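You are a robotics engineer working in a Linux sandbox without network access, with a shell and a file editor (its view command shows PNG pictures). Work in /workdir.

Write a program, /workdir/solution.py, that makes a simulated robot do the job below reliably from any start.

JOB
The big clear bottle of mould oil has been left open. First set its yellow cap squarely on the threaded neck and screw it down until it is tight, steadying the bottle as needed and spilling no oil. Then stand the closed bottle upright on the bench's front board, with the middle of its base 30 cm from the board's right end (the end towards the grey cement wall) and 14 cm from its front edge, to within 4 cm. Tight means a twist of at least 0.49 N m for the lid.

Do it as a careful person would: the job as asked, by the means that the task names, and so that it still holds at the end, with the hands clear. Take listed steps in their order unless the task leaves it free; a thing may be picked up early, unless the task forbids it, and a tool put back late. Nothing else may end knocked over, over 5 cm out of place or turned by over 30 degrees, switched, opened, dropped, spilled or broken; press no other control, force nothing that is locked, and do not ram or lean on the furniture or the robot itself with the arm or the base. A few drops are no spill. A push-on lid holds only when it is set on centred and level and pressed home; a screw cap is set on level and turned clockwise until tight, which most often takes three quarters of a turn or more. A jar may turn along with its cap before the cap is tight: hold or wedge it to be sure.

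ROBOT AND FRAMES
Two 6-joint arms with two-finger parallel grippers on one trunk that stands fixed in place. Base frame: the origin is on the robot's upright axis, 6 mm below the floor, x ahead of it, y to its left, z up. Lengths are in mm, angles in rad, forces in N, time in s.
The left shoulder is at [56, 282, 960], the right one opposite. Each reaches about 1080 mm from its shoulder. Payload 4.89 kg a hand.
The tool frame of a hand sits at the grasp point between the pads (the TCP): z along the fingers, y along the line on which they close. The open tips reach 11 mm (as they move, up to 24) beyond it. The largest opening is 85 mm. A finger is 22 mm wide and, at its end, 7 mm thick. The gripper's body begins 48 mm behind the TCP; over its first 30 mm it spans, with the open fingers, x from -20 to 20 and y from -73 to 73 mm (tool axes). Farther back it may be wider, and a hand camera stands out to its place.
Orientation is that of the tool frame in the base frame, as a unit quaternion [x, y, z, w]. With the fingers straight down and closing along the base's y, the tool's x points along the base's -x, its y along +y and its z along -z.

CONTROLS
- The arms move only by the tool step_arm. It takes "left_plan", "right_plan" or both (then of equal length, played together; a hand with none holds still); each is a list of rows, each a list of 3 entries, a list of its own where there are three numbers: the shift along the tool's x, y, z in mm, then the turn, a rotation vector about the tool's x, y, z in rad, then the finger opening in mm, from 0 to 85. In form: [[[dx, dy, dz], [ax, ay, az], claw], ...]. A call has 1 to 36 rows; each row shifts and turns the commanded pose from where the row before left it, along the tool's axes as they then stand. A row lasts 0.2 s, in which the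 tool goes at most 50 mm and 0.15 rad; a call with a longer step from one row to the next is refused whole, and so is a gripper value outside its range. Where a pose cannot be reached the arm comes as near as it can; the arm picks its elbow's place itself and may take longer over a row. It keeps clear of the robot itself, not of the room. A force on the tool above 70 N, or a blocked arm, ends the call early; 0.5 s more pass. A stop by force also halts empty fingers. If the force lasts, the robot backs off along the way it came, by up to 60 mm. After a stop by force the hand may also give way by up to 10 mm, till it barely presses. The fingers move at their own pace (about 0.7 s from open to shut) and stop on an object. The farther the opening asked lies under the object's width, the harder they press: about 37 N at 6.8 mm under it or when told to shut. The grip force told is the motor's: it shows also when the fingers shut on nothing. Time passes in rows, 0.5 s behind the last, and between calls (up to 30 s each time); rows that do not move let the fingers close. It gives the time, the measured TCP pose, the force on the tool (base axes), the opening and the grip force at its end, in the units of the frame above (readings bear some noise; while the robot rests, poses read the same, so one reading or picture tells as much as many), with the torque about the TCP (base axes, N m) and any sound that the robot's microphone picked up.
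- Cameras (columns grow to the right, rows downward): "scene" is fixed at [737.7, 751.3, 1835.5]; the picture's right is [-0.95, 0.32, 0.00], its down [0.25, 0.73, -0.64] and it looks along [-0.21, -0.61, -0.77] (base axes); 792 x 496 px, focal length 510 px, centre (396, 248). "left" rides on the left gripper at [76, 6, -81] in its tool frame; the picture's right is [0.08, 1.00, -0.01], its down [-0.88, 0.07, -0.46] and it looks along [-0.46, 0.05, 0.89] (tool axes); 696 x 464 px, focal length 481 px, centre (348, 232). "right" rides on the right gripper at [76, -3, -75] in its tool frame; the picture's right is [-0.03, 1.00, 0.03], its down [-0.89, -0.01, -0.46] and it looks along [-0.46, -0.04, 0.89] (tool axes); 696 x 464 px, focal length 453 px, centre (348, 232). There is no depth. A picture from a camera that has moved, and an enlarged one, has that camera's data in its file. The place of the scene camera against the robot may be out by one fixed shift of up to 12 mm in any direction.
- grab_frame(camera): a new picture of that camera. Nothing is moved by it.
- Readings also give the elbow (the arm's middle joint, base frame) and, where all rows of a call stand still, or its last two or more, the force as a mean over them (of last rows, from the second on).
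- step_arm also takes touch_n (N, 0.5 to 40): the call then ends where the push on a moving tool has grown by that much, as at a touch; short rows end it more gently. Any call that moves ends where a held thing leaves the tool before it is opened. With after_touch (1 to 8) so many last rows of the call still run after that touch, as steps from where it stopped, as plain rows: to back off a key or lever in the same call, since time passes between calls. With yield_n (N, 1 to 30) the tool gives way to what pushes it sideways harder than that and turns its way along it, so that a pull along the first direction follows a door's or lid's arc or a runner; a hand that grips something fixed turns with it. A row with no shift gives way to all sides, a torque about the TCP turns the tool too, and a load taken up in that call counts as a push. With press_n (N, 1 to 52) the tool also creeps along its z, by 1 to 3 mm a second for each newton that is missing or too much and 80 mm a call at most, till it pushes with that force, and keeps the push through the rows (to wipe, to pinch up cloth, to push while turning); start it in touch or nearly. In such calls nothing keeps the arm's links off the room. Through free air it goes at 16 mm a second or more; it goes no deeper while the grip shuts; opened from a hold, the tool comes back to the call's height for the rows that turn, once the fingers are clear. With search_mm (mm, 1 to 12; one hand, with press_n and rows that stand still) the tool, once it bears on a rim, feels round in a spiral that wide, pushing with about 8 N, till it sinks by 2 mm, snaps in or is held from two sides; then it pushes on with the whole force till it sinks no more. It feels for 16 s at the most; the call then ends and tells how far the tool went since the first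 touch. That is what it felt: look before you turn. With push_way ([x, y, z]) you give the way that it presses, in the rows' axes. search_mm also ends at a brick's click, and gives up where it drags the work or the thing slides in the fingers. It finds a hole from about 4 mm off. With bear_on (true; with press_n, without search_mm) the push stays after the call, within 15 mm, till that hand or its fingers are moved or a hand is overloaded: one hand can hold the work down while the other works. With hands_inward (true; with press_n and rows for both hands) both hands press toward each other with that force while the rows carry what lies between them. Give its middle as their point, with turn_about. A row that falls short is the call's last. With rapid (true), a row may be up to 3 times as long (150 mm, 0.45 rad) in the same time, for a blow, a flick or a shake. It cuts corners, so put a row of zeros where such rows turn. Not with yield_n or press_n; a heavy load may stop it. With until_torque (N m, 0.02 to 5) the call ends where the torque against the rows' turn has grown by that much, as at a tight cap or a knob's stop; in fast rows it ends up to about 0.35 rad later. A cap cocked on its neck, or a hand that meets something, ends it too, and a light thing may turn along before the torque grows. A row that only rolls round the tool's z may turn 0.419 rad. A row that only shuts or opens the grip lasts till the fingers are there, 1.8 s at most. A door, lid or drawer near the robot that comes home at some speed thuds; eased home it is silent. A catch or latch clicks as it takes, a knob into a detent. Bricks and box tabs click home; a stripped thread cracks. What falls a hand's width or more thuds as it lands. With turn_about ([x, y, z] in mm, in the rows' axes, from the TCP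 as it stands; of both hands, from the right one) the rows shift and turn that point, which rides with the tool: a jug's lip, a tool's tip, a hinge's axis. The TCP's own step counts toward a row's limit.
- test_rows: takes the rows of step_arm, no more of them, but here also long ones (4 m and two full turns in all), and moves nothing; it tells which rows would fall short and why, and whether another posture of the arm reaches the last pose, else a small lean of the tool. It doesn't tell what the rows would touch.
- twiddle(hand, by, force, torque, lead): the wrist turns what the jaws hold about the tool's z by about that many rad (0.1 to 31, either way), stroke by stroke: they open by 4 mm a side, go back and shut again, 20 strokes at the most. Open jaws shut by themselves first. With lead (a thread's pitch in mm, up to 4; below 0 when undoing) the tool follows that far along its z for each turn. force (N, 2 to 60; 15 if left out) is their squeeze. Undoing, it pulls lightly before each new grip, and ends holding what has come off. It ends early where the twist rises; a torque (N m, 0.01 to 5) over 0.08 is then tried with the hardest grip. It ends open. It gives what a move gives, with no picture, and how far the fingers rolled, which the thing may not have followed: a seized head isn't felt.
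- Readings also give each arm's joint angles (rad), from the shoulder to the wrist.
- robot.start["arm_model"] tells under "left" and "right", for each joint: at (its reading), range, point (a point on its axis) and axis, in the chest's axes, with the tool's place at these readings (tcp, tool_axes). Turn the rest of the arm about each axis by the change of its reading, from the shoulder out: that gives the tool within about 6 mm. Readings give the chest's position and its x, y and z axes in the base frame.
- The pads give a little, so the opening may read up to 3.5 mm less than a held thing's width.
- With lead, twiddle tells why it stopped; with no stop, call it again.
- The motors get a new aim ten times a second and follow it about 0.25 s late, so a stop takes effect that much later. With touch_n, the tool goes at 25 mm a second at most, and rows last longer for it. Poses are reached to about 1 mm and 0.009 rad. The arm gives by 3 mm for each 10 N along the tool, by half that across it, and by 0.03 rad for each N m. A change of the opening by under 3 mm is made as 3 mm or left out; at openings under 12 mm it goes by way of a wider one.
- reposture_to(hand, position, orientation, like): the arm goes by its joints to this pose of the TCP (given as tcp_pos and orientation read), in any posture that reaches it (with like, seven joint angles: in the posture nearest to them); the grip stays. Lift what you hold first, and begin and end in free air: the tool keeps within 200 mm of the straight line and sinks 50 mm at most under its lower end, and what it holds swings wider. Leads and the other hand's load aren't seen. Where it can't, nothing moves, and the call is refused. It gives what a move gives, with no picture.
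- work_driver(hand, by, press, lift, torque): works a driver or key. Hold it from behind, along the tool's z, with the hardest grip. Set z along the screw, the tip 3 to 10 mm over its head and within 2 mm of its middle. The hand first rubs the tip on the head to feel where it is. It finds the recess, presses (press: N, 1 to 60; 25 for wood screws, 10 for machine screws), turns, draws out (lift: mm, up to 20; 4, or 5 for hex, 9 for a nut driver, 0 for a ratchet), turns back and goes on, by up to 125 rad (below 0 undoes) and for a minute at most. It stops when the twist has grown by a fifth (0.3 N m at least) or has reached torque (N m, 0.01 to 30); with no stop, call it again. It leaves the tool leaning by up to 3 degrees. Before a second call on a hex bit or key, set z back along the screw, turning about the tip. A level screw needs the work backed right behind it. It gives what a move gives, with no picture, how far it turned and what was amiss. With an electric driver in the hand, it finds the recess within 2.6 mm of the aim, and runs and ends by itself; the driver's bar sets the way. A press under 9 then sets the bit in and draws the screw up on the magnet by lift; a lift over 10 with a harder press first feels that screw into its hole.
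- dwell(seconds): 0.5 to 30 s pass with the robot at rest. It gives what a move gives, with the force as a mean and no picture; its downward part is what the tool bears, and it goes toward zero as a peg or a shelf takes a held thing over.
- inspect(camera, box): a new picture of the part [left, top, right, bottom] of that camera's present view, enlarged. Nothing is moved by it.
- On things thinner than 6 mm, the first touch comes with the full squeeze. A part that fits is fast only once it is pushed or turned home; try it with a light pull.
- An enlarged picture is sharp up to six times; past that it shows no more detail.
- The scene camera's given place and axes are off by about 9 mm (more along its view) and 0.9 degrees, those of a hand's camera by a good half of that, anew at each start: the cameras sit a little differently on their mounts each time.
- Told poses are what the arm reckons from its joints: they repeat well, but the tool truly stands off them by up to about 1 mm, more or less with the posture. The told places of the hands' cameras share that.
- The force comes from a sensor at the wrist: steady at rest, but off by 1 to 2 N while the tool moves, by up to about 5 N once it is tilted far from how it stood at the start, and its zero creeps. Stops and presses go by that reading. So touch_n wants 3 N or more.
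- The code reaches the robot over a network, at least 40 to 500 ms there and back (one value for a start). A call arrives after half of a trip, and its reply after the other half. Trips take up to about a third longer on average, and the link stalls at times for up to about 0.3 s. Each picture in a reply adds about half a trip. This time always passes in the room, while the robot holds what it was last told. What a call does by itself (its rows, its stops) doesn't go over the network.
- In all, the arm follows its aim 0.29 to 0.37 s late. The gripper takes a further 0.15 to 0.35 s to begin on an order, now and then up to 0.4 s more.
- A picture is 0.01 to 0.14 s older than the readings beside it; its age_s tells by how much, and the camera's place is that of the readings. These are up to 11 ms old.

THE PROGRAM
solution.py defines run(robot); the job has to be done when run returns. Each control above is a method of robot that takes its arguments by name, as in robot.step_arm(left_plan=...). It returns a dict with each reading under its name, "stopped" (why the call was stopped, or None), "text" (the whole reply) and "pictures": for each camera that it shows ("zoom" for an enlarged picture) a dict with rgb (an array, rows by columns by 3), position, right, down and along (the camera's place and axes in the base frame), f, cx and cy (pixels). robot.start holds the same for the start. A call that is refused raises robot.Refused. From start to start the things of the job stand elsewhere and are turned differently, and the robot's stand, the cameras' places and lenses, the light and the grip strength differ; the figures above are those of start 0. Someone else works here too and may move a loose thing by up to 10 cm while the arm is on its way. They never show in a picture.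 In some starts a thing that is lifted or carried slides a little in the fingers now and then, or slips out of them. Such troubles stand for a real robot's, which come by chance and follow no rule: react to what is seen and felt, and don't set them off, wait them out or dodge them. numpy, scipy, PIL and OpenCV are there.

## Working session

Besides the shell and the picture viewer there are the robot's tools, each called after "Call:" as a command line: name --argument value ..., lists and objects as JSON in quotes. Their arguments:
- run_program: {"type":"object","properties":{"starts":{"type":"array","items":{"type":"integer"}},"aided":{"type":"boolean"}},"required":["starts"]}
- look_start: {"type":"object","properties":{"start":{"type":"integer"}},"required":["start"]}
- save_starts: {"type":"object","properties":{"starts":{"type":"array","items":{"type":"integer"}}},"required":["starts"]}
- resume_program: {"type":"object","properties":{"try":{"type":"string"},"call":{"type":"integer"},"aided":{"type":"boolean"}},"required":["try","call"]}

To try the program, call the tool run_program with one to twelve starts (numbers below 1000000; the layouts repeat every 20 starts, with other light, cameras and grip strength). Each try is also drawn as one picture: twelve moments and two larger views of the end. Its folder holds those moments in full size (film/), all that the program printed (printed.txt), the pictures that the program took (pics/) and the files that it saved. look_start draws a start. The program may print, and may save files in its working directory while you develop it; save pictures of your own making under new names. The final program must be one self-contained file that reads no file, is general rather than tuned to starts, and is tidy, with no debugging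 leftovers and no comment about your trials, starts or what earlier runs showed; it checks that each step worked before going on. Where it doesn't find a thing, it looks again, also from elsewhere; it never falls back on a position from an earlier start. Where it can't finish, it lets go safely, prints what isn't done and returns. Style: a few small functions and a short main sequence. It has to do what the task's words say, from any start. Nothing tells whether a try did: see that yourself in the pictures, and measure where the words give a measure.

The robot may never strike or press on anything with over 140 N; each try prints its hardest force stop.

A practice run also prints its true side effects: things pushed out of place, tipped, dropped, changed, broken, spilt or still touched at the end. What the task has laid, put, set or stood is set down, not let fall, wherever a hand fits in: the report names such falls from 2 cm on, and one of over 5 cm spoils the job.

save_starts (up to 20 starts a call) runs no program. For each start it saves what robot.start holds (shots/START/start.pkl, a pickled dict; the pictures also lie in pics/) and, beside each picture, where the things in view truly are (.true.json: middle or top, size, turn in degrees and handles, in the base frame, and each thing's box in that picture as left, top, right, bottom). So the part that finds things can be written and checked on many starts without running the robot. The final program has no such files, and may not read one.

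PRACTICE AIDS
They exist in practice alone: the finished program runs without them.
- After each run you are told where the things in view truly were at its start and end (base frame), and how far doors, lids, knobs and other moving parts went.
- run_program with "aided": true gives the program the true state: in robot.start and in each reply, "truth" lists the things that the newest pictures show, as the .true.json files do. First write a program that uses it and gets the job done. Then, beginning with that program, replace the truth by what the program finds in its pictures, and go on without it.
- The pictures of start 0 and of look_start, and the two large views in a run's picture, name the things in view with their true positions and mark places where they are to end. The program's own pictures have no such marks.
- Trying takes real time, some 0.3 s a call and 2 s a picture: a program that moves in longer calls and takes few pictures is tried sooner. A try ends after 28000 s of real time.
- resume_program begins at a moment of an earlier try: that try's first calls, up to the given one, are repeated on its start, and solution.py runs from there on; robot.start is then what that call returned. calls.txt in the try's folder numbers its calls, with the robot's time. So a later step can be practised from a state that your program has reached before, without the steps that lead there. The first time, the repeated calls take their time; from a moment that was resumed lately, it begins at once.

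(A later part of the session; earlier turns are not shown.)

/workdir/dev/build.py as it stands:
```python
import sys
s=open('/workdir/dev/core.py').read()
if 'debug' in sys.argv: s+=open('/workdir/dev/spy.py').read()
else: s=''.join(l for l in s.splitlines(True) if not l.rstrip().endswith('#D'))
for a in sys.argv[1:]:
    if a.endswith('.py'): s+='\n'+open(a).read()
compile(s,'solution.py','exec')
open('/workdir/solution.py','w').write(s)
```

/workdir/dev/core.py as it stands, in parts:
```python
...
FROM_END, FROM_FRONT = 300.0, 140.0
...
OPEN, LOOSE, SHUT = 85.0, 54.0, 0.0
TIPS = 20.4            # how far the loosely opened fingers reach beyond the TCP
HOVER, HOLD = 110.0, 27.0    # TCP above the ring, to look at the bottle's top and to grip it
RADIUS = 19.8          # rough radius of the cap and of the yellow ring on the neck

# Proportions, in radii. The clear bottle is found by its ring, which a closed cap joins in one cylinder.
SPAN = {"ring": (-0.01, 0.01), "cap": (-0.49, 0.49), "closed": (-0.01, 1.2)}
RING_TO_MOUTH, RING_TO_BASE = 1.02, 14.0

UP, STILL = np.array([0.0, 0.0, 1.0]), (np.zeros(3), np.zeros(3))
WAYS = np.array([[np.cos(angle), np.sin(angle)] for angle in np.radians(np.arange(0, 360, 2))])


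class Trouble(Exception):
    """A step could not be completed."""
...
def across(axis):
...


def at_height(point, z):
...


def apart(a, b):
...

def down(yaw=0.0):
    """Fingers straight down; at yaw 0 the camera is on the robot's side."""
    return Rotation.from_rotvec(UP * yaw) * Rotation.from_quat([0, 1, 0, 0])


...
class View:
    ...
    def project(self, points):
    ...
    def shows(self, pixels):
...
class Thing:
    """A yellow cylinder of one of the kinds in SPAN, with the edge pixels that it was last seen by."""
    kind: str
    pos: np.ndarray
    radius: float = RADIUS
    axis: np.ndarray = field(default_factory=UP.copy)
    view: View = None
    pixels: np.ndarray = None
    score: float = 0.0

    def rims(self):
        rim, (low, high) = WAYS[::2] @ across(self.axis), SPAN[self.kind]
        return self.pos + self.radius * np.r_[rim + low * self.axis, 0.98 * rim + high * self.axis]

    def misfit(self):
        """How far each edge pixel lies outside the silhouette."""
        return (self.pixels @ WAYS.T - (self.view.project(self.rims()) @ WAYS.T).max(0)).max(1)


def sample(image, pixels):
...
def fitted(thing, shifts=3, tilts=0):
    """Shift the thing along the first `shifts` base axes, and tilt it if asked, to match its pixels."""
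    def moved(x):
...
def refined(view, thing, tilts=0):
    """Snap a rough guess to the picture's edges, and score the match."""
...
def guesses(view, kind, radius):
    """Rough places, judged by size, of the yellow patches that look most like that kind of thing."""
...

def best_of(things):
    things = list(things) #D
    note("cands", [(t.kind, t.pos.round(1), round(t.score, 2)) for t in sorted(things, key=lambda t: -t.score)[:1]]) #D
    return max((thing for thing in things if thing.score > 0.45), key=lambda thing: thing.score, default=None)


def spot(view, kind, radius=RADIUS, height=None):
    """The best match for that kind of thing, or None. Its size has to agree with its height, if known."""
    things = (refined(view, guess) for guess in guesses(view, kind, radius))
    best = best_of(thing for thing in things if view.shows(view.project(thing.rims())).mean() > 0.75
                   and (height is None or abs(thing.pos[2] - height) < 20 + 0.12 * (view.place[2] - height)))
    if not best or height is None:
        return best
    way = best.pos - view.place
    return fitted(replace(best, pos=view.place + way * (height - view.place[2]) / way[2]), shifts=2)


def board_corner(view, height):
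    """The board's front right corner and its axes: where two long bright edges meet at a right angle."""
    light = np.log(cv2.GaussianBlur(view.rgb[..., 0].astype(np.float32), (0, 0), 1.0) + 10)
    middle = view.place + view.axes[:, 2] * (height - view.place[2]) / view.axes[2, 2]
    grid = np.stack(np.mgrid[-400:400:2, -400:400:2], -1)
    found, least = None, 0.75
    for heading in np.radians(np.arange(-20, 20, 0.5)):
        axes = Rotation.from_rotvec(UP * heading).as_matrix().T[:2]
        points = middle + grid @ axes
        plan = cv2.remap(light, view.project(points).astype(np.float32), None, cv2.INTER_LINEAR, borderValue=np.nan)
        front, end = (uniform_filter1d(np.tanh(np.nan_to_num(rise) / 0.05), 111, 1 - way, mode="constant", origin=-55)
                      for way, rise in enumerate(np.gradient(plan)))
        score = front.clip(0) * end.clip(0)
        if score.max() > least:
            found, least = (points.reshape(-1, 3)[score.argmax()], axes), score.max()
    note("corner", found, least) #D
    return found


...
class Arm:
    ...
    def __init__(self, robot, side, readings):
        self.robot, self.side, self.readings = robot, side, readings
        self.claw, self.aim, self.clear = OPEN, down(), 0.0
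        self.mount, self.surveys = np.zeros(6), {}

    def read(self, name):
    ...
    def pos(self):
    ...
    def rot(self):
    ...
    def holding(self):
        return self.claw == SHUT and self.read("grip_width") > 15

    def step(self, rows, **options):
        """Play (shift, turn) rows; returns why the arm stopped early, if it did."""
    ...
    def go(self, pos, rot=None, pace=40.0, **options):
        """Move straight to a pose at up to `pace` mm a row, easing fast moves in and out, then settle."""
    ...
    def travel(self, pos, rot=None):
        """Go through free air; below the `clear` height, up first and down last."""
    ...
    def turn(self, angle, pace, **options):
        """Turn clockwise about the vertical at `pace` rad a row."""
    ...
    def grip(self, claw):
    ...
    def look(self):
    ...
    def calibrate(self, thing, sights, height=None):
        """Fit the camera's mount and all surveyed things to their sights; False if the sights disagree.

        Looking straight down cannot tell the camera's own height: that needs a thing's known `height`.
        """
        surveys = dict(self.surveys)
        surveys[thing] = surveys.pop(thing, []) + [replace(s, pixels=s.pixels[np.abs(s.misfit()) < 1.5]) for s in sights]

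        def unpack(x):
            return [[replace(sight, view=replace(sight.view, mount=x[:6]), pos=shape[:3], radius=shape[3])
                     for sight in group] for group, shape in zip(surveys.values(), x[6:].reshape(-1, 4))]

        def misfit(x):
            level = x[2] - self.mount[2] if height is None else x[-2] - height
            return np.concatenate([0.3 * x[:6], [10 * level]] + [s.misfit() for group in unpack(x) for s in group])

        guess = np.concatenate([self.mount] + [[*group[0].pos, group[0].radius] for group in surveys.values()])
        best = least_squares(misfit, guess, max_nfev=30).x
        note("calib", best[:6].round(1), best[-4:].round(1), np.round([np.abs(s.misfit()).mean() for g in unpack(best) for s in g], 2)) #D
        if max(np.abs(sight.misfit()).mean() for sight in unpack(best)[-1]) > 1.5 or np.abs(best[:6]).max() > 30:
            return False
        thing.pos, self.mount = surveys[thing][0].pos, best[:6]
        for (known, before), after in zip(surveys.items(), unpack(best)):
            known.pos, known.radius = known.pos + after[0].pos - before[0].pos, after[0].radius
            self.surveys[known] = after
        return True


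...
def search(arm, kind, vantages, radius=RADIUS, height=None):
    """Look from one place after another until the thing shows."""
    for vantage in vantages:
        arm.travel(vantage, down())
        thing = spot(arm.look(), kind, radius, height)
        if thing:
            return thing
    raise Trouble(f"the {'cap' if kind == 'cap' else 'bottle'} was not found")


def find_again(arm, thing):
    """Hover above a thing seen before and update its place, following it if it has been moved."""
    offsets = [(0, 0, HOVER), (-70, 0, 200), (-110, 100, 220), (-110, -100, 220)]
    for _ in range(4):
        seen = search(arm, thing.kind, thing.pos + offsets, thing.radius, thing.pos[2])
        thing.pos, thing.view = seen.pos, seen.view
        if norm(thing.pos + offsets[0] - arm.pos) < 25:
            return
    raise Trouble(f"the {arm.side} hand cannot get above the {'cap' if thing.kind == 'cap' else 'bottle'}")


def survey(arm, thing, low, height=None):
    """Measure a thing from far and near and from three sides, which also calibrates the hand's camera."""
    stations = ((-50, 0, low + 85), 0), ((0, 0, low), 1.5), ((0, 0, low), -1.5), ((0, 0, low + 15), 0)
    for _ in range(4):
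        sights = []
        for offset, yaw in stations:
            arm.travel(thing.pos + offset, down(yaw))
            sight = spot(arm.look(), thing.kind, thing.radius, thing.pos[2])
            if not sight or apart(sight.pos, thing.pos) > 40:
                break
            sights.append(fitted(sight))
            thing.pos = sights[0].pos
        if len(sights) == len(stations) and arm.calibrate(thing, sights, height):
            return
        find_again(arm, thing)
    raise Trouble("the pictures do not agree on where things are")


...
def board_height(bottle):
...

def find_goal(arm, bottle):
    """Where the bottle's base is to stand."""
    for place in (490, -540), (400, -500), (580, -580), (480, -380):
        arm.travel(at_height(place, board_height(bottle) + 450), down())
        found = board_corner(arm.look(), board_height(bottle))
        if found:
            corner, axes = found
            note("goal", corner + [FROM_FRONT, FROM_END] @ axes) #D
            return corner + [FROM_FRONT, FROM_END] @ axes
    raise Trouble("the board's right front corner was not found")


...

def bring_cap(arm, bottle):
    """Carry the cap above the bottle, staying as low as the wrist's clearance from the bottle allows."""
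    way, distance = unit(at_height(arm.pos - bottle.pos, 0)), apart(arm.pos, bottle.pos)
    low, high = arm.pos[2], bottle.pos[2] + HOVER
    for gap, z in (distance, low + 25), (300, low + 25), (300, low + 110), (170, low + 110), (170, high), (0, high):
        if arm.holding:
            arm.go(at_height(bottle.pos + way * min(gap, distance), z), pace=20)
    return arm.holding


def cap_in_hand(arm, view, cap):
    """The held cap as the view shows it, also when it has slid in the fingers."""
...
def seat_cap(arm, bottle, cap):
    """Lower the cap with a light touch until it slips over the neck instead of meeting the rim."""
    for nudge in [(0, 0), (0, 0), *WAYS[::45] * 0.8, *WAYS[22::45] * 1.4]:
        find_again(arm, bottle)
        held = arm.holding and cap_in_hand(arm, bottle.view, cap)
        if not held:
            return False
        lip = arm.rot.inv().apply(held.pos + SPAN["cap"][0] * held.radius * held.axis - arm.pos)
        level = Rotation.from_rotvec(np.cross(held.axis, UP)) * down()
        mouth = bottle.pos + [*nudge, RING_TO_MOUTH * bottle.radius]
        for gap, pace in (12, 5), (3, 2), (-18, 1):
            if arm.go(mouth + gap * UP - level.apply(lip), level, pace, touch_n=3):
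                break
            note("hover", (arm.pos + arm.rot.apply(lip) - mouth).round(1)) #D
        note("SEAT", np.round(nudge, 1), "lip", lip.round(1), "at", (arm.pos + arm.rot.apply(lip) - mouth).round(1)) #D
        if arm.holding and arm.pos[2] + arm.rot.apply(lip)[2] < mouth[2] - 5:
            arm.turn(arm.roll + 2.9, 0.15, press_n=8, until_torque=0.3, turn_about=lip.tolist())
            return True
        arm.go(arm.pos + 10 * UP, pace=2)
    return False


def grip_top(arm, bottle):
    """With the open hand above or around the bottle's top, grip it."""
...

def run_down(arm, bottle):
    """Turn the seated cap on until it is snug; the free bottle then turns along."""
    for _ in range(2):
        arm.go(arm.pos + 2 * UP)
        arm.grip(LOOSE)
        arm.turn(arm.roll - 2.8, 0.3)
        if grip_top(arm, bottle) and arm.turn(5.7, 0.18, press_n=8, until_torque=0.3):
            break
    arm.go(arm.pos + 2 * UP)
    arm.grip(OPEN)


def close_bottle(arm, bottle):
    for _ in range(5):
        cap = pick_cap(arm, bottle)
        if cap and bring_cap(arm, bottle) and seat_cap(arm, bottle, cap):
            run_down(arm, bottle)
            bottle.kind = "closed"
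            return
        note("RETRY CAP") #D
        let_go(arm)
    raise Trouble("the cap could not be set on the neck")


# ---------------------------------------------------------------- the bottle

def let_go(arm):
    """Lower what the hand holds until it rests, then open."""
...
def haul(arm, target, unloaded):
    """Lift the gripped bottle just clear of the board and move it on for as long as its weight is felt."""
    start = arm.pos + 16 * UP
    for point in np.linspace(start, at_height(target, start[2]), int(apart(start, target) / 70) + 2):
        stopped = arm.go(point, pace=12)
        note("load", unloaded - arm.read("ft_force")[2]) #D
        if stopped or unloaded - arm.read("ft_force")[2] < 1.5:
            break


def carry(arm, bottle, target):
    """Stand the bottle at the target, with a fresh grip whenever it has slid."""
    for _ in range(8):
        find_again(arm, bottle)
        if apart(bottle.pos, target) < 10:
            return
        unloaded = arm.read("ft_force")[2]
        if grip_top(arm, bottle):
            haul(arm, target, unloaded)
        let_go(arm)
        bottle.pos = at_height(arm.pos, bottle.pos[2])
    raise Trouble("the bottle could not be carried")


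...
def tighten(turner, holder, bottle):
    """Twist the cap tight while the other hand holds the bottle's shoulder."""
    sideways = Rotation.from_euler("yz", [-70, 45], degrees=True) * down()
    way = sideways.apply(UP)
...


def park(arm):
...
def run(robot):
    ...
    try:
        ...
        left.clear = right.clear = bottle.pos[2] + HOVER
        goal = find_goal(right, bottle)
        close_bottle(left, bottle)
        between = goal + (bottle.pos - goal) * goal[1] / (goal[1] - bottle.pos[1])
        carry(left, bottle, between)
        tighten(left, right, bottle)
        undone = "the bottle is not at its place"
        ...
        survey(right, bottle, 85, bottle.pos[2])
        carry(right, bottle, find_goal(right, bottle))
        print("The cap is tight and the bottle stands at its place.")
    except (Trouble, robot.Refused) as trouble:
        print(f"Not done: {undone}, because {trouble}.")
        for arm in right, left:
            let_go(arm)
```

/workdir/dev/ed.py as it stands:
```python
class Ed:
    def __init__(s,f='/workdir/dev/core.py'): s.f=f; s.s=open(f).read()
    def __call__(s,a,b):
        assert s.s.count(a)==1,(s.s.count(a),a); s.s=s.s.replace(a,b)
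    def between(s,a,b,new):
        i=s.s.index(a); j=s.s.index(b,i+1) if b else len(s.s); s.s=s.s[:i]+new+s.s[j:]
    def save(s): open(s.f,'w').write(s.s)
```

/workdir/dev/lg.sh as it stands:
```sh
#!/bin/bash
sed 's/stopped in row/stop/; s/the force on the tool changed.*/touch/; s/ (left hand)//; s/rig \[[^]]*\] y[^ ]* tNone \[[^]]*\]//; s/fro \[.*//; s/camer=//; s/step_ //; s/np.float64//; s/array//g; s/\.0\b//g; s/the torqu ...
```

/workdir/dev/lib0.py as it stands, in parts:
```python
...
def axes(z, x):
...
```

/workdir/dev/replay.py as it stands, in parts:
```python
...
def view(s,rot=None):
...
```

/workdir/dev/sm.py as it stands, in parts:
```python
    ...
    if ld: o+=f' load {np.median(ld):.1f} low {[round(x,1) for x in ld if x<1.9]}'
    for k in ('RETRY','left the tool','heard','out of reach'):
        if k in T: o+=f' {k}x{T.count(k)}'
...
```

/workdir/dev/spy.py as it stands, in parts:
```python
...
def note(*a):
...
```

```bash
cd /workdir && cat > dev/t8.py <<'E'
import glob,re,sys,numpy as np
for d in sorted(sum((glob.glob(f'/workdir/runs/{r}_*') for r in sys.argv[1:]),[])):
    L=open(d+'/log.txt').read().split('\n')
    z=lambda l: float(re.search(r'\[(.*?)\]',l)[1].split(',')[2])
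    S=[l for l in L if re.match(r'\d+ step_',l)]
    o=[(round(z(S[i-1])-z(l),1), 'T' if 'torque against' in l else '') for i,l in enumerate(S) if 'press=8' in l]
    n=sum(1 for l in S if ' n6 ' in l and ' l ' in l and re.search(r'w3\d',l))
    T='\n'.join(L);b=re.search(r'oil \[(.*?)\]',T);c=re.search(r'lid \[(.*?)\]',T)
    f=lambda m:np.array(m[1].split(','),float)
    print(d[-7:],o,n,round(np.linalg.norm((f(b)-f(c))[:2])),f(b)[:2])
E
python3 dev/t8.py 015 016; bash dev/lg.sh 016_start57 150 | sed -n 52,125p
```

```text
start23 [(1.5, ''), (2.9, ''), (0.5, '')] 0 404 [689. 474.]
start35 [(1.8, ''), (3.0, ''), (0.0, '')] 9 387 [614. 497.]
start36 [(1.5, ''), (3.5, ''), (0.2, '')] 0 438 [589. 622.]
start37 [(1.6, ''), (3.6, ''), (0.3, '')] 0 336 [528. 489.]
start38 [(1.7, ''), (3.1, ''), (0.2, '')] 8 307 [554. 471.]
start39 [(1.8, ''), (3.4, ''), (0.3, '')] 8 379 [541. 522.]
start40 [(1.4, ''), (2.9, ''), (0.1, '')] 9 372 [658. 486.]
start41 [] 0 423 [592. 595.]
start42 [(1.3, ''), (3.4, ''), (1.0, '')] 10 408 [598. 549.]
start43 [(1.8, ''), (3.4, ''), (0.2, '')] 0 404 [689. 474.]
start44 [(1.5, ''), (3.1, ''), (0.4, '')] 14 298 [676. 410.]
start45 [(1.5, ''), (2.9, ''), (0.1, '')] 10 388 [652. 428.]
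start46 [(1.6, ''), (2.4, ''), (0.2, '')] 10 287 [662. 469.]
start47 [(1.5, ''), (3.6, ''), (0.5, '')] 0 353 [557. 563.]
start48 [(1.9, ''), (3.3, ''), (0.2, '')] 0 315 [633. 377.]
start49 [(2.1, ''), (3.0, ''), (-0.1, '')] 10 434 [718. 483.]
start50 [(1.6, ''), (2.2, ''), (0.1, '')] 1 335 [649. 494.]
start51 [] 0 418 [724. 431.]
start52 [(1.3, ''), (3.8, ''), (0.5, '')] 11 317 [623. 456.]
start53 [(1.5, ''), (3.8, ''), (0.8, '')] 15 368 [530. 510.]
start54 [] 0 356 [661. 452.]
start55 [(1.5, ''), (3.6, ''), (0.2, '')] 12 387 [614. 497.]
start56 [(1.5, ''), (3.6, ''), (0.2, '')] 0 438 [589. 622.]
start57 [(1.7, ''), (3.3, ''), (0.0, '')] 0 336 [528. 489.]
   # calib [-2.   0.4 -0.5 -7.4  3.8 -3.7] [634.5 171.8 824.2  21. ] [0.3  0.32 0.16 0.27 0.28 0.44 0.36 0.45 0.43]
35 l t83.7 n3 [634.5,172.4,837.6] z[ 0. -0.] q0.19 F[0,0.4,0.6] T-0.01 w41.4/40.7  
36 l t85.4 n5 [634.5,172.3,862.5] z[ 0. -0.] q0.19 F[0.3,0.2,-0.2] T0 w41.4/40.7  
37 l t87.3 n6 [623.4,204.9,862.3] z[0.01 0.01] q0.14 F[0.1,-0.1,0.3] T0 w41/39.6  
38 l t90.1 n10 [623.8,205.1,948.1] z[ 0. -0.] q0.14 F[0,-0.1,-0.2] T0 w41/39.2  
39 l t93.4 n13 [582,328.2,947.8] z[-0.01  0.  ] q-0.08 F[0.4,-0.3,0] T0.01 w41/39.2  
40 l t98.9 n24 [581,328.3,1215.3] z[ 0. -0.] q-0.09 F[0.3,0.1,-0.2] T0 w40.7/37.8  
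41 l t102.9 n16 [527.1,489.5,1215.4] z[-0. -0.] q-0.43 F[0.4,-0.2,0] T0 w40.7/37.6  
42 grab_ left oil [528,489,972] y-9 t0 [815,1129]  lid [527,490,1209] y-78 t0 [1198,1220]
   # cands [('ring', ([ 527.4,  489.3, 1105.4]), (0.97))]
   # lean [-9.1 -0.8] 0.82 0.81 [-0.2  0.2 -7.2]
   # cands [('cap', ([ 526.9,  489.7, 1208.2]), (0.81))]
43 l t107.6 n15 [527.1,489.6,1156.4] z[-0.  0.] q-0.44 F[0.1,0.3,0.6] T0.02 w40.7/37.8 touch=3 
   # hover [-0.5  0.6 12. ]
44 l t110.1 n8 [527.9,489.1,1147.5] z[-0. -0.] q-0.43 F[-0.1,0.7,0.3] T0.01 w40.7/37.9 touch=3 
   # hover [0.3 0.1 3.1]
45 l t114.2 n25 [527.6,488.9,1132.9] z[0. 0.] q-0.43 F[0,0.3,0.4] T0.01 w40.7/37.9 touch=3 stop 18: touch
   # SEAT [0 0] lip [ 0.2  0.2 17.5] at [  0.1  -0.1 -11.5]
46 l t119 n20 [527.3,488.6,1131.2] z[ 0. -0.] q-2.90 F[0.8,-0.9,7.2] T0.06 w40.7/37.9 press=8 until=0.3 
47 l t120.5 n4 [526.8,489,1131.2] z[0. 0.] q-2.90 F[0.5,-0.8,5.3] T0.01 w40.7/37.5  
48 l t122.7 n3 [526.4,489.1,1131.3] z[0. 0.] q-2.90 F[0.4,0,0.1] T0.01 w53.6/0.1  
49 l t128 n23 [527.2,489.6,1130] z[-0.  0.] q2.80 F[-0.1,0.3,0.1] T0.01 w53.6/0.1  
50 l t129.5 n4 [527.3,489.6,1131.9] z[-0.  0.] q2.80 F[-0.3,0.5,-0.1] T0.02 w53.6/0 touch=5 
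51 l t131.5 n3 [527.4,489.3,1132] z[-0.  0.] q2.80 F[-0.1,-0.2,-0.2] T0.01 w41/40.4  
52 l t139.2 n35 [527.1,489.2,1128.7] z[-0.  0.] q-2.90 F[0.5,-1,7.2] T0.08 w41/41 press=8 until=0.3 
53 l t140.7 n4 [526.9,489.3,1128.7] z[0. 0.] q-2.90 F[0.3,-0.4,3.2] T0.01 w41/40.7  
54 l t142.5 n3 [526.9,489.3,1127.8] z[ 0.01 -0.  ] q-2.90 F[0.1,0.3,0.2] T0.01 w54/0.3  
55 l t147.8 n23 [527,489.1,1127.4] z[0. 0.] q2.80 F[-0.1,0.4,0.2] T0.01 w54/0  
56 l t149.6 n5 [527.9,489.5,1131.9] z[-0.   -0.01] q2.80 F[-0.3,0,0.1] T0.01 w54/0 touch=5 
57 l t151.5 n3 [528,489.3,1132] z[-0.   -0.01] q2.80 F[-0.3,-0.4,0.2] T-0.02 w41.4/40.6  
58 l t159.2 n35 [528,489,1132] z[ 0.01 -0.01] q-2.91 F[0,0,7.8] T0.06 w41.4/40.5 press=8 until=0.3 
59 l t160.8 n4 [528,488.8,1132.2] z[ 0.01 -0.01] q-2.90 F[0.8,-1.2,3.4] T-0.04 w41.4/41.2  
60 l t162.7 n3 [527.7,489.3,1131.5] z[-0.01  0.01] q-2.90 F[0.2,0.1,0.2] T0.03 w84.7/0  
61 l t164.8 n7 [527.3,489.3,1214.7] z[-0.  0.] q-2.90 F[-0.2,-0.2,-0.5] T0.01 w84.7/0  
62 l t171.5 n30 [527.6,489.6,1215.1] z[0. 0.] q-0.43 F[0,0.3,0] T-0.01 w84.7/0.1  
63 grab_ left oil [528,489,972] y-16 t0 [815,1129]  lid [528,489,1122] y-152 t0 [1111,1132]
   # cands [('closed', ([ 527.2,  489. , 1106. ]), (0.88))]
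64 l t176.8 n20 [527.6,489.3,1132.2] z[ 0.   -0.01] q-0.44 F[0.4,0.2,0.4] T0.02 w84.7/0 touch=5 
65 l t178.9 n3 [527.6,489.1,1132.3] z[ 0.   -0.01] q-0.44 F[0.4,-0.1,0.8] T0.02 w40.7/40.5  
66 l t180.9 n6 [527.5,489.1,1147.6] z[-0.  0.] q-0.43 F[0.2,0,-3.5] T0 w40.7/40.8  
   # load 3.5
67 l t183.8 n11 [540.4,428.2,1148.1] z[-0.  0.] q-0.30 F[0.3,0.4,-3.1] T0 w40.7/40.2  
   # load 3.1
68 l t186.7 n11 [552.1,366.8,1147.8] z[-0.  0.] q-0.17 F[0,0.4,-2.8] T-0.01 w40.7/39.8  
   # load 2.8
69 l t189.7 n11 [564.5,305.9,1148.9] z[ 0. -0.] q-0.04 F[-0.1,0.4,-3.1] T-0.01 w40.7/39.5  
   # load 3.1
70 l t192.6 n11 [576.2,244.6,1148.5] z[0. 0.] q0.08 F[-0.2,0.2,-3.3] T0.02 w40.7/40.1  
   # load 3.3
71 l t195.5 n11 [588.9,183.7,1147.7] z[-0.  0.] q0.19 F[0.2,0.4,-2.9] T0.01 w40.7/40.4  
   # load 2.9
72 l t198.5 n11 [600.6,122.3,1148.2] z[0. 0.] q0.28 F[-0.1,0.3,-3.1] T0.02 w40.7/40.4  
   # load 3.1
73 l t201.4 n11 [612.4,61.3,1148.6] z[0. 0.] q0.37 F[-0.4,0.4,-2.8] T0.02 w40.7/40.3  
   # load 2.8
74 l t204.3 n11 [624.8,-0.2,1149] z[-0.   -0.01] q0.45 F[0.1,0.7,-3.1] T0.01 w40.7/40.6  
   # load 3.1
75 l t208.9 n36 [625.2,0.2,1132.4] z[-0.   -0.01] q0.44 F[-0.1,0.1,-2.2] T0 w40.7/40 touch=4 stop 20: touch
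76 l t210.8 n3 [625.2,0.1,1132.7] z[-0.   -0.01] q0.44 F[0.3,0.1,0.1] T0 w85.1/0  
77 l t212.9 n7 [624.8,-0.4,1215.3] z[0.   0.01] q0.45 F[-0.2,0.2,-0.4] T-0.01 w85.1/0.1  
78 grab_ left oil [624,-2,972] y-16 t0 [815,1129]  lid [624,-2,1122] y-152 t0 [1111,1132]
   # cands [('closed', ([ 623.6,   -1.3, 1105.9]), (0.91))]
79 grab_ left oil [624,-2,972] y-16 t0 [815,1129]  lid [624,-2,1122] y-152 t0 [1111,1132]
   # cands [('closed', ([ 623.4,   -1.2, 1106. ]), (0.9))]
80 l t216.5 n10 [624.8,-0.5,1215.3] z[-0.  0.] q-0.15 F[0.1,-0.1,0] T0 w85.1/0.1  
81 l t221.2 n20 [624,-1.4,1131.9] z[ 0.   -0.01] q-0.15 F[0.1,0,0.4] T0.01 w85.1/0.1 touch=5 
82 l t224 n3 [623.9,-1.5,1132] z[ 0.   -0.01] q-0.15 F[0.3,0,0.4] T0.01 w41.4/40.8  
83 r t228.8 n20 [533.4,-92.1,1218.8] z[0.66 0.66] q-0.27 F[-2.7,-2.9,-0.7] T-0.01 w85.1/0.1  
84 r t230.9 n7 [533.8,-90.5,1136.7] z[0.66 0.66] q-0.27 F[-2.6,-2.7,-0.8] T-0.02 w85.1/0  
85 r t237.4 n29 [620.2,-4.3,1092.4] z[0.66 0.66] q-0.19 F[-2.9,-2.9,-1.1] T-0.03 w85.1/0.2 touch=8 
86 r t240 n3 [619.7,-4.8,1098.8] z[0.67 0.67] q-0.18 F[-2.5,-2.7,12.3] T0.06 w63.5/39.3  
87 l t241.9 n6 [623.8,-1.7,1131.9] z[ 0.   -0.01] q-0.19 F[1.4,-0.4,0.5] T0.33 w41.4/40.8  
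88 l t243.8 n6 [623.8,-1.8,1131.9] z[ 0.   -0.01] q-0.24 F[1.5,-0.1,0.5] T0.44 w41.4/40.5  
89 l t245.8 n6 [624,-2.2,1131.9] z[-0.   -0.01] q-0.28 F[1.5,-0.7,0.3] T0.5 w41.4/39.9  
```

```bash
cd /workdir && cp dev/core.py dev/core_v1.py && cat > /tmp/e1.py <<'E'
import sys; sys.path.insert(0,'/workdir/dev')
from ed import Ed
e=Ed()
e('''RADIUS = 19.8          # rough radius of the cap and of the yellow ring on the neck
''','''RADIUS = 19.8          # rough radius of the cap and of the yellow ring on the neck
ROOM = 250.0           # distance from the bottle that the upright hand needs down at the board
''')
e('''def down(yaw=0.0):
    """Fingers straight down; at yaw 0 the camera is on the robot's side."""
    return Rotation.from_rotvec(UP * yaw) * Rotation.from_quat([0, 1, 0, 0])
''','''def down(yaw=0.0, lean=0.0):
    """Fingers down; at yaw 0 the camera is on the robot's side, and a positive lean raises it."""
    return Rotation.from_euler("yz", [lean, yaw]) * Rotation.from_quat([0, 1, 0, 0])
''')
e('''    score: float = 0.0

    def rims(self):''','''    score: float = 0.0

    def rims(self):''')
e('''def best_of(things):''','''def matches(view, kind, radius):
    """Each guess snapped to the picture; a cap that matches badly is also tried lying on its side."""
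    for guess in guesses(view, kind, radius):
        upright = refined(view, guess)
        yield upright
        for way in WAYS[:90:23] if kind == "cap" and upright.score < 0.8 else []:
            lying = refined(view, fitted(replace(guess, axis=at_height(way, 0)), tilts=2), tilts=2)
            yield replace(lying, score=0.85 * lying.score)


def best_of(things):''')
e('''    things = (refined(view, guess) for guess in guesses(view, kind, radius))
    best = best_of(thing for thing in things if view.shows(view.project(thing.rims())).mean() > 0.75
''','''    best = best_of(thing for thing in matches(view, kind, radius) if view.shows(view.project(thing.rims())).mean() > 0.75
''')
e('''round(t.score, 2)) for t''','''t.axis.round(1) if t.axis[2] < 1 else "", round(t.score, 2)) for t''')
e('''def board_corner(view, height):
    """The board's front right corner and its axes: where two long bright edges meet at a right angle."""''','''def upturned(cap):
    """A cap with its open side up shows a bright rim round a dark hollow."""
    top, circle = cap.pos + SPAN["cap"][1] * cap.radius * UP, cap.radius * WAYS @ across(UP)
    light = cap.view.rgb[..., :2].sum(-1, dtype=float) + 1
    rim, inside = (sample(light, cap.view.project(top + share * circle)) for share in (0.92, 0.72))
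    note("HOLLOW", np.median(rim / inside).round(2)) #D
    return np.median(rim / inside) > 1.5


@dataclass
class Board:
    """The front board's right front corner, and the ways in from its front edge and from its right end."""
    corner: np.ndarray
    axes: np.ndarray

    @property
    def goal(self):
        return self.corner + [FROM_FRONT, FROM_END] @ self.axes

    def lane(self, y):
        """The place at that y in the middle of the board's free strip."""
        start = self.corner + 125 * self.axes[0]
        return start + self.axes[1] * (y - start[1]) / self.axes[1, 1]


def spot_board(view, height):
    """The board, by the corner where two long bright edges meet at a right angle, or None."""''')
e('''found, least = (points.reshape(-1, 3)[score.argmax()], axes), score.max()''','''found, least = Board(points.reshape(-1, 3)[score.argmax()], axes), score.max()''')
e('''note("corner", found, least)''','''note("corner", found and found.goal, least)''')
e('''self.read("grip_width") > 15''','''self.read("grip_width") > 28''')
e('''self.mount, self.surveys = np.zeros(6), {}''','''self.mount, self.surveys, self.gauged = np.zeros(6), {}, False''')
e('''that needs a thing's known `height`.
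        """
''','''the first known `height` of a thing does.
        """
        height = None if self.gauged else height
''')
e('''        thing.pos, self.mount = surveys[thing][0].pos, best[:6]
''','''        thing.pos, self.mount = surveys[thing][0].pos, best[:6]
        self.gauged |= height is not None
''')
e.between('def find_again(arm, thing):','def survey(','''def find_again(arm, thing):
    """Hover above a thing seen before and update its place, following it if it has been moved."""
    for _ in range(4):
        seen = search(arm, thing.kind, thing.pos + OVERLOOKS, thing.radius, thing.pos[2])
        thing.pos, thing.axis, thing.view, thing.pixels = seen.pos, seen.axis, seen.view, seen.pixels
        if norm(thing.pos + OVERLOOKS[0] - arm.pos) < 25:
            return
    raise Trouble(f"the {arm.side} hand cannot get above the {NAMES[thing.kind]}")


''')
e('''f"the {'cap' if kind == 'cap' else 'bottle'} was not found"''','''f"the {NAMES[kind]} was not found"''')
e('''RING_TO_MOUTH, RING_TO_BASE = 1.02, 14.0
''','''RING_TO_MOUTH, RING_TO_BASE = 1.02, 14.0
NAMES = {"ring": "open bottle", "cap": "cap", "closed": "closed bottle"}

# Where the hand goes, from a thing's place, to look for it: right above it first, then for wider views.
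OVERLOOKS = np.array([(0, 0, HOVER), (-70, 0, 200), (-110, 100, 220), (-110, -100, 220)])
''')
e.between('def find_goal(arm, bottle):','def bring_cap(','''def find_board(arm, bottle):
    for place in (490, -540), (400, -500), (580, -580), (480, -380):
        arm.travel(at_height(place, board_height(bottle) + 450), down())
        board = spot_board(arm.look(), board_height(bottle))
        if board:
            return board
    raise Trouble("the board's right front corner was not found")


def find_cap(arm, bottle):
    places = [(520, y) for y in (100, 350, 600, -200, 780)] + [(660, y) for y in (600, 350, 100)]
    vantages = [at_height(place, arm.clear) for place in places]
    return search(arm, "cap", vantages, bottle.radius, board_height(bottle) + 10)


# ---------------------------------------------------------------- the cap

def move_cap(arm, point, before, place, after):
    """Pinch the cap at a point with the hand turned as `before`; set it down with the hand as `after`."""
    way_in, way_out = before.apply(UP), after.apply(UP)
    arm.travel(point - 90 * way_in, before)
    arm.go(point - 14 * way_in, pace=4, touch_n=5)
    if arm.grip(SHUT):
        arm.go(arm.pos + 30 * UP, pace=10)
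        arm.travel(place + 65 * UP - 14 * way_out, after)
        arm.go(arm.pos - 60 * UP, pace=2, touch_n=4)
    arm.grip(OPEN)
    arm.go(arm.pos - 70 * way_out + 20 * UP, pace=15)


def ready_cap(arm, bottle, board):
    """Find the cap and see to it that it lies open side down, with room for the hand around it."""
    for _ in range(8):
        cap = find_cap(arm, bottle)
        if cap.pos[1] > bottle.pos[1] - 60:
            carry(arm, bottle, board.lane(0))
        x, y, _ = cap.pos - bottle.pos
        place = board.lane(bottle.pos[1] + np.copysign(360, y))
        if np.hypot(x, y) < ROOM:
            slant = down(np.copysign(np.clip(np.arctan2(abs(y), x), 1.57, 2.4), y), 0.96)
            note("FETCH") #D
            move_cap(arm, cap.pos + 7 * UP, slant, place, slant)
            continue
        find_again(arm, cap)
        cap = fitted(cap)
        if abs(cap.axis[2]) < 0.6:
            note("LYING", cap.axis) #D
            move_cap(arm, cap.pos - 2 * UP, down(np.arctan(cap.axis[1] / cap.axis[0])), place, down(0, 0.96))
        elif upturned(cap):
            note("UPTURNED") #D
            move_cap(arm, cap.pos + 7 * UP, down(0, -0.61), place, down(0, 0.96))
        else:
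            return cap
    raise Trouble("the cap could not be laid open side down")


def pick_cap(arm, cap):
    """Feel for the board beside the cap, and grip the cap as deeply as that allows."""
    survey(arm, cap, 55)
    arm.grip(LOOSE)
    if not arm.go(cap.pos + 25 * UP, pace=4, touch_n=4):
        arm.go(cap.pos - 10 * UP, pace=1.5, touch_n=4)
    felt = arm.pos[2] - TIPS + SPAN["cap"][1] * cap.radius
    arm.go(at_height(cap.pos, arm.pos[2] + 3))
    sight = best_of([refined(arm.look(), cap)])
    return sight and apart(sight.pos, cap.pos) < 4 and arm.calibrate(cap, [sight], felt) and arm.grip(SHUT)


''')
e('''        find_again(arm, bottle)
        held = arm.holding and cap_in_hand(arm, bottle.view, cap)
        if not held:
            return False
''','''        arm.travel(bottle.pos + HOVER * UP, down())
        if not arm.holding:
            break
        find_again(arm, bottle)
        held = cap_in_hand(arm, bottle.view, cap)
        if not held:
            break
''')
e.between('def run_down(arm, bottle):','# ---------------------------------------------------------------- the bottle','''def retake_cap(arm, bottle):
    """Lift the cap off the neck, if it has slipped out of the fingers onto it."""
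    if arm.holding:
        return False
    arm.grip(OPEN)
    arm.travel(bottle.pos + HOVER * UP, down())
    cap = spot(arm.look(), "cap", bottle.radius, bottle.pos[2] + 22)
    if cap and not arm.go(fitted(cap).pos + 10 * UP, pace=4, touch_n=4) and arm.grip(SHUT):
        arm.go(arm.pos + 25 * UP, pace=2)
    return arm.holding


def run_down(arm, bottle):
    """Turn the seated cap on until it sinks no more; the free bottle then turns along."""
    for _ in range(4):
        arm.go(arm.pos + 2 * UP)
        arm.grip(LOOSE)
        arm.turn(arm.roll - 2.8, 0.3)
        if not grip_top(arm, bottle):
            break
        height = arm.pos[2]
        if arm.turn(5.7, 0.18, press_n=8, until_torque=0.3) or arm.pos[2] > height - 1.5:
            break
    arm.go(arm.pos + 2 * UP)
    arm.grip(OPEN)
    bottle.kind = "closed"
    find_again(arm, bottle)
    note("PROUD", round(fitted(bottle).pos[2] - bottle.pos[2], 1)) #D
    if fitted(bottle).pos[2] > bottle.pos[2] + 7:
        raise Trouble("the cap did not run down its thread")


def close_bottle(arm, bottle, board):
    for _ in range(5):
        cap = ready_cap(arm, bottle, board)
        if pick_cap(arm, cap):
            bring_cap(arm, bottle)
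            if seat_cap(arm, bottle, cap) or (retake_cap(arm, bottle) and seat_cap(arm, bottle, cap)):
                return run_down(arm, bottle)
        note("RETRY CAP") #D
        if arm.holding:
            arm.travel(cap.pos + 45 * UP, down())
        let_go(arm)
    raise Trouble("the cap could not be set on the neck")


''')
e('''            arm.go(at_height(bottle.pos + way * min(gap, distance), z), pace=20)
    return arm.holding
''','''            arm.go(at_height(bottle.pos + way * min(gap, distance), z), pace=20)
''')
e('''int(apart(start, target) / 70) + 2):
        stopped = arm.go(point, pace=12)''','''int(apart(start, target) / 45) + 2):
        stopped = arm.go(point, pace=5, touch_n=6)''')
e('''    for _ in range(8):
        find_again(arm, bottle)
        if apart(bottle.pos, target) < 10:''','''    for _ in range(12):
        find_again(arm, bottle)
        if apart(bottle.pos, target) < 10:''')
e('''Rotation.from_euler("yz", [-70, 45], degrees=True) * down()''','''down(0.79, -1.22)''')
e('''        goal = find_goal(right, bottle)
        close_bottle(left, bottle)
        between = goal + (bottle.pos - goal) * goal[1] / (goal[1] - bottle.pos[1])
        carry(left, bottle, between)
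''','''        board = find_board(right, bottle)
        close_bottle(left, bottle, board)
        carry(left, bottle, board.lane(0))
''')
e('''        carry(right, bottle, find_goal(right, bottle))
''','''        carry(right, bottle, find_board(right, bottle).goal)
        park(right)
''')
e('''            let_go(arm)
''' if False else '''        for arm in right, left:
            let_go(arm)''','''        for arm in right, left:
            let_go(arm)
            arm.go(arm.pos - 80 * arm.rot.apply(UP), arm.rot, pace=5, touch_n=15)''')
e.save()
E
python3 /tmp/e1.py && python3 dev/build.py debug && sed -i "s/('RETRY','left the tool'/('RETRY','FETCH','LYING','UPTURNED','left the tool'/" dev/sm.py && tail -30 dev/core.py
```

```text
def park(arm):
    arm.travel(np.array([430, 430 if arm.side == "left" else -430, 1280]), down())


def run(robot):
    robot = Spy(robot) #D
    readings = dict(robot.start)
    left, right = Arm(robot, "left", readings), Arm(robot, "right", readings)
    undone = "the cap is not tight and the bottle is not at its place"
    try:
        park(right)
        bottle = find_bottle(left)
        left.clear = right.clear = bottle.pos[2] + HOVER
        board = find_board(right, bottle)
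        close_bottle(left, bottle, board)
        carry(left, bottle, board.lane(0))
        tighten(left, right, bottle)
        undone = "the bottle is not at its place"
        park(left)
        find_again(right, bottle)
        survey(right, bottle, 85, bottle.pos[2])
        carry(right, bottle, find_board(right, bottle).goal)
        park(right)
        print("The cap is tight and the bottle stands at its place.")
    except (Trouble, robot.Refused) as trouble:
        print(f"Not done: {undone}, because {trouble}.")
        for arm in right, left:
            let_go(arm)
            arm.go(arm.pos - 80 * arm.rot.apply(UP), arm.rot, pace=5, touch_n=15)
```

Call:
run_program --starts '[41,51,54]' --aided true

```text
start 41: the program ran to its end; ended at 183 s after 72 calls; force stops 0; side effects: oil bottle/cap on the floor; picture: runs/017_start41/film.png
truly, at the start (base frame, mm): oil bottle middle [592.0, 595.0, 959.0], turned -174.0 degrees; right of the front board top [647.0, -399.0, 809.0], turned -86.0 degrees
truly, at the end (base frame, mm): oil bottle middle [592.0, 595.0, 959.0], turned -174.0 degrees; right of the front board top [647.0, -399.0, 809.0], turned -86.0 degrees
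Not done: the cap is not tight and the bottle is not at its place, because the cap was not found.

start 51: the program ran to its end; ended at 401 s after 144 calls; force stops 0; side effects: none; picture: runs/017_start51/film.png
truly, at the start (base frame, mm): oil bottle middle [724.0, 431.0, 957.0], turned 63.0 degrees; right of the front board top [625.0, -539.0, 805.0], turned -97.0 degrees
truly, at the end (base frame, mm): oil bottle middle [628.0, -500.0, 957.0], turned 129.0 degrees; right of the front board top [625.0, -539.0, 805.0], turned -97.0 degrees; lid middle [628.0, -500.0, 1101.0], turned 148.0 degrees
The cap is tight and the bottle stands at its place.

start 54: the program ran to its end; ended at 412 s after 143 calls; force stops 0; side effects: none; picture: runs/017_start54/film.png
truly, at the start (base frame, mm): oil bottle middle [661.0, 452.0, 967.0], turned 121.0 degrees; right of the front board top [573.0, -462.0, 822.0], turned -94.0 degrees
truly, at the end (base frame, mm): oil bottle middle [575.0, -435.0, 967.0], turned 116.0 degrees; right of the front board top [573.0, -462.0, 822.0], turned -94.0 degrees; lid middle [575.0, -435.0, 1105.0], turned 159.0 degrees
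The cap is tight and the bottle stands at its place.
```

```bash
cd /workdir && python3 dev/sm.py 017; for s in 41 51 54; do echo == $s; bash dev/lg.sh 017_start$s 170 | grep -n -A14 -B7 -m1 "left the tool"; done
```

```text
41: seat  tw  RETRYx1 left the toolx1 heardx2 goalerr 971 maxtilt 0 lid ('600,172,819.0', '0') |  the cap was not found.
51: seat -10.9 lip [-0.6  0.1 23.6] tw 0.81 load 3.5 low [] goalerr 9 maxtilt 0 lid ('628,-500,1101.0', '0') | The cap is tight and t
54: seat -10.4 lip [ 0.1  0.3 24.3] tw 0.85 load 2.7 low [] goalerr 4 maxtilt 0 lid ('575,-435,1105.0', '0') | The cap is tight and t
== 41
55-   # cands [('cap', ([599.8, 172.1, 822.1]), '', (0.84))]
56-   # calib [-3.4 -0.1  4.2  6.   2.   0.5] [599.9 172.3 818.1  20.2] [0.19 0.23 0.16 0.18 0.21 0.35 0.35 0.47 0.42]
57-39 l t89.1 n3 [599.8,171.5,831.6] z[-0. -0.] q0.20 F[-0.3,0.3,-0.2] T0 w39.7/35.4  
58-40 l t90.8 n5 [599.4,171.8,856.3] z[0. 0.] q0.21 F[0.3,1,-0.4] T0.02 w39.7/35.7  
59-41 l t94.1 n13 [598.3,295.4,856.3] z[-0. -0.] q-0.03 F[-0.5,-0.3,0] T0 w39.7/35.9  
60-42 l t96.8 n10 [596.8,295.1,942] z[0.01 0.  ] q-0.01 F[-0.8,0,-0.9] T0.01 w39.7/35.7  
61-43 l t100.1 n13 [595.2,424.4,941] z[-0.  0.] q-0.26 F[-0.5,0.2,0.7] T0.01 w39.7/35.4  
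62:44 l t102.6 n23 [595.8,425.6,1060.8] z[-0.   -0.01] q-0.26 F[0.4,-0.2,-0.3] T0.04 w21.1/1.8  heard: thud | stop 10: the held thing left the tool; the commanded pose is no
63-45 l t105.1 n9 [595.4,425.4,1197.2] z[0.01 0.  ] q-0.26 F[-0.5,0.1,-0.2] T0.01 w0/29  heard: thud
64-46 l t107.8 n10 [592.7,595.2,1196.9] z[-0.01 -0.  ] q-0.56 F[-0.7,0.6,0.6] T0.01 w0/28.9  
65-47 l t109.9 n3 [592.7,595.2,1196.9] z[-0.01 -0.  ] q-0.56 F[-0.3,0.8,0.5] T0.01 w84.9/0  
66-48 grab_ left oil [592,595,959] y-174 t0 [809,1109] 
67-   # cands []
68-   # RETRY CAP
69-49 l t113.2 n3 [592.7,595.2,1196.9] z[-0.01 -0.  ] q-0.56 F[-0.1,0.6,0.6] T0.01 w84.9/0.1  
70-50 l t114.7 n4 [592.8,595.2,1203.7] z[ 0.   -0.01] q-0.57 F[-0.2,0.9,-0.5] T0.01 w84.9/0  
71-51 l t119.8 n22 [520.6,100.1,1201.6] z[0. 0.] q0.37 F[-0.4,1,-0.4] T0.02 w84.9/0.1  
72-52 grab_ left oil [592,595,959] y-174 t0 [809,1109] 
73-   # cands []
74-53 l t125.5 n13 [520.2,349.7,1204.4] z[-0.    0.01] q-0.14 F[0.3,-0.2,0.3] T-0.01 w84.9/0.1  
75-54 grab_ left oil [592,595,959] y-174 t0 [809,1109] 
76-   # cands [('cap', ([623.6, 638.5, 870.6]), ([0.2, 0.7, 0.6]), (0.11))]
== 51
== 54
```

View /workdir/runs/017_start41/film.png

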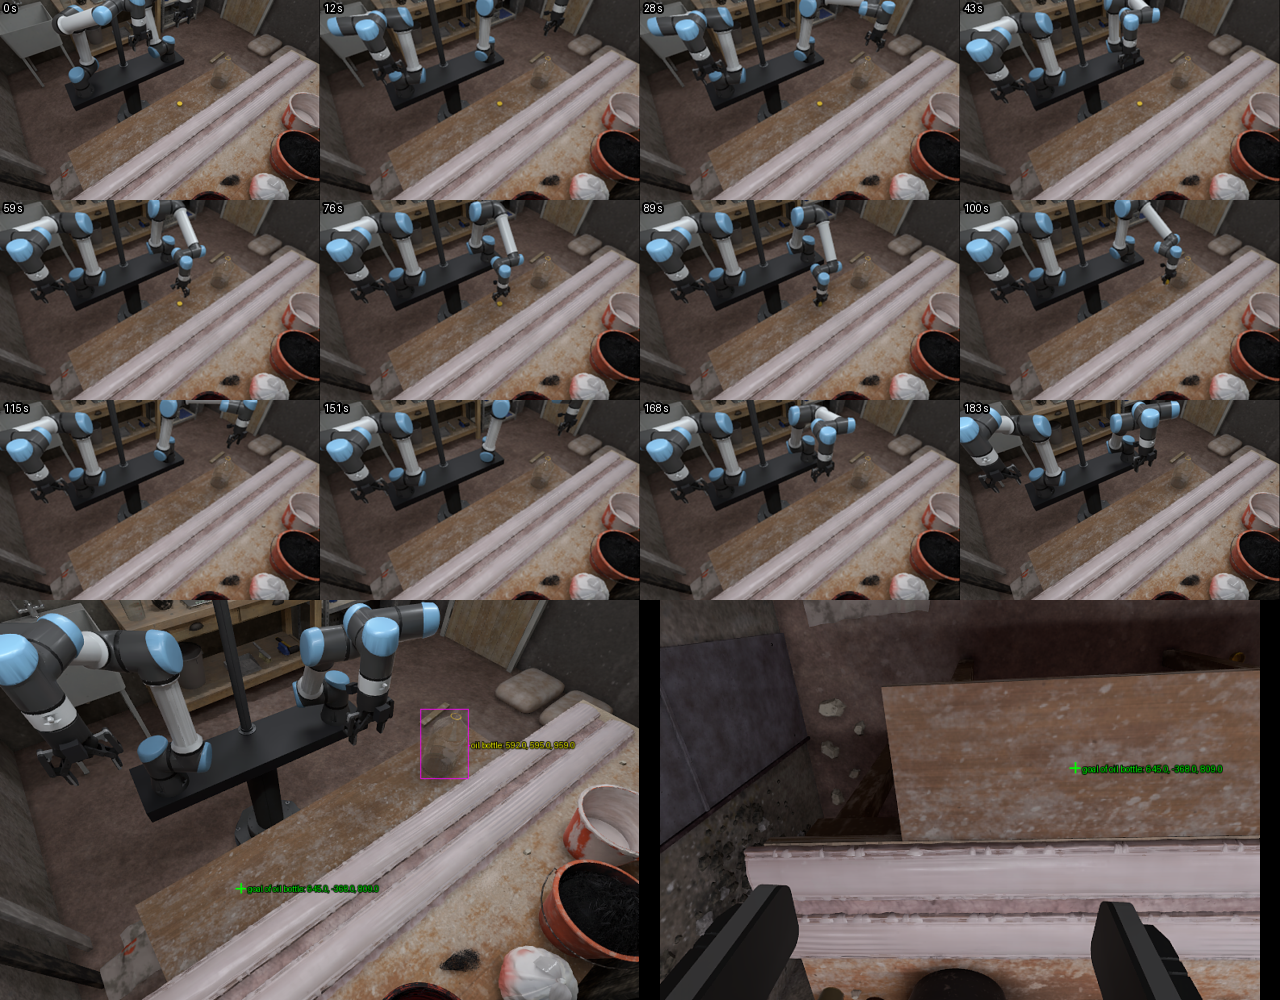

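```bash
cd /workdir && cat > /tmp/e2.py <<'E'
import sys; sys.path.insert(0,'/workdir/dev')
from ed import Ed
e=Ed()
e.between('def bring_cap(','def cap_in_hand','''def bring_cap(arm, bottle, board):
    """Carry the cap above the bottle, over the middle of the board and as low as the wrist's clearance allows."""
    low, side = arm.pos[2] + 25, np.sign(arm.pos[1] - bottle.pos[1])
    far, near = (board.lane(bottle.pos[1] + side * gap) for gap in (290, 170))
    for place, z in (arm.pos, low), (far, low), (far, low + 85), (near, low + 85), (near, arm.clear), (bottle.pos, arm.clear):
        if arm.holding:
            arm.go(at_height(place, z), pace=20)


''')
e('''            bring_cap(arm, bottle)
''','''            bring_cap(arm, bottle, board)
''')
e.save()
E
python3 /tmp/e2.py && cat > dev/x_drop.py <<'E'
_bring = bring_cap
_state = {"n": 0}
def bring_cap(arm, bottle, board):
    _state["n"] += 1
    if _state["n"] > 1:
        return _bring(arm, bottle, board)
    rng = np.random.default_rng(int(abs(arm.mount.sum()) * 1e6))
    low = arm.pos[2] + 25
    arm.go(at_height(arm.pos, low + 85))
    arm.go(at_height(board.lane(bottle.pos[1] - rng.choice([175, 175, 290])), low + 85), down(0, rng.uniform(0.5, 0.95)))
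    arm.go(arm.pos - UP * rng.uniform(0, 60))
    arm.grip(OPEN); arm.step([STILL] * 8); arm.grip(SHUT)
    arm.go(at_height(arm.pos, low + 85), down())
    note("DEVDROP")
def run_down(arm, bottle):
    raise Trouble("TEST OK: seated")
E
python3 dev/build.py debug dev/x_drop.py
```

```text
(no output)
```

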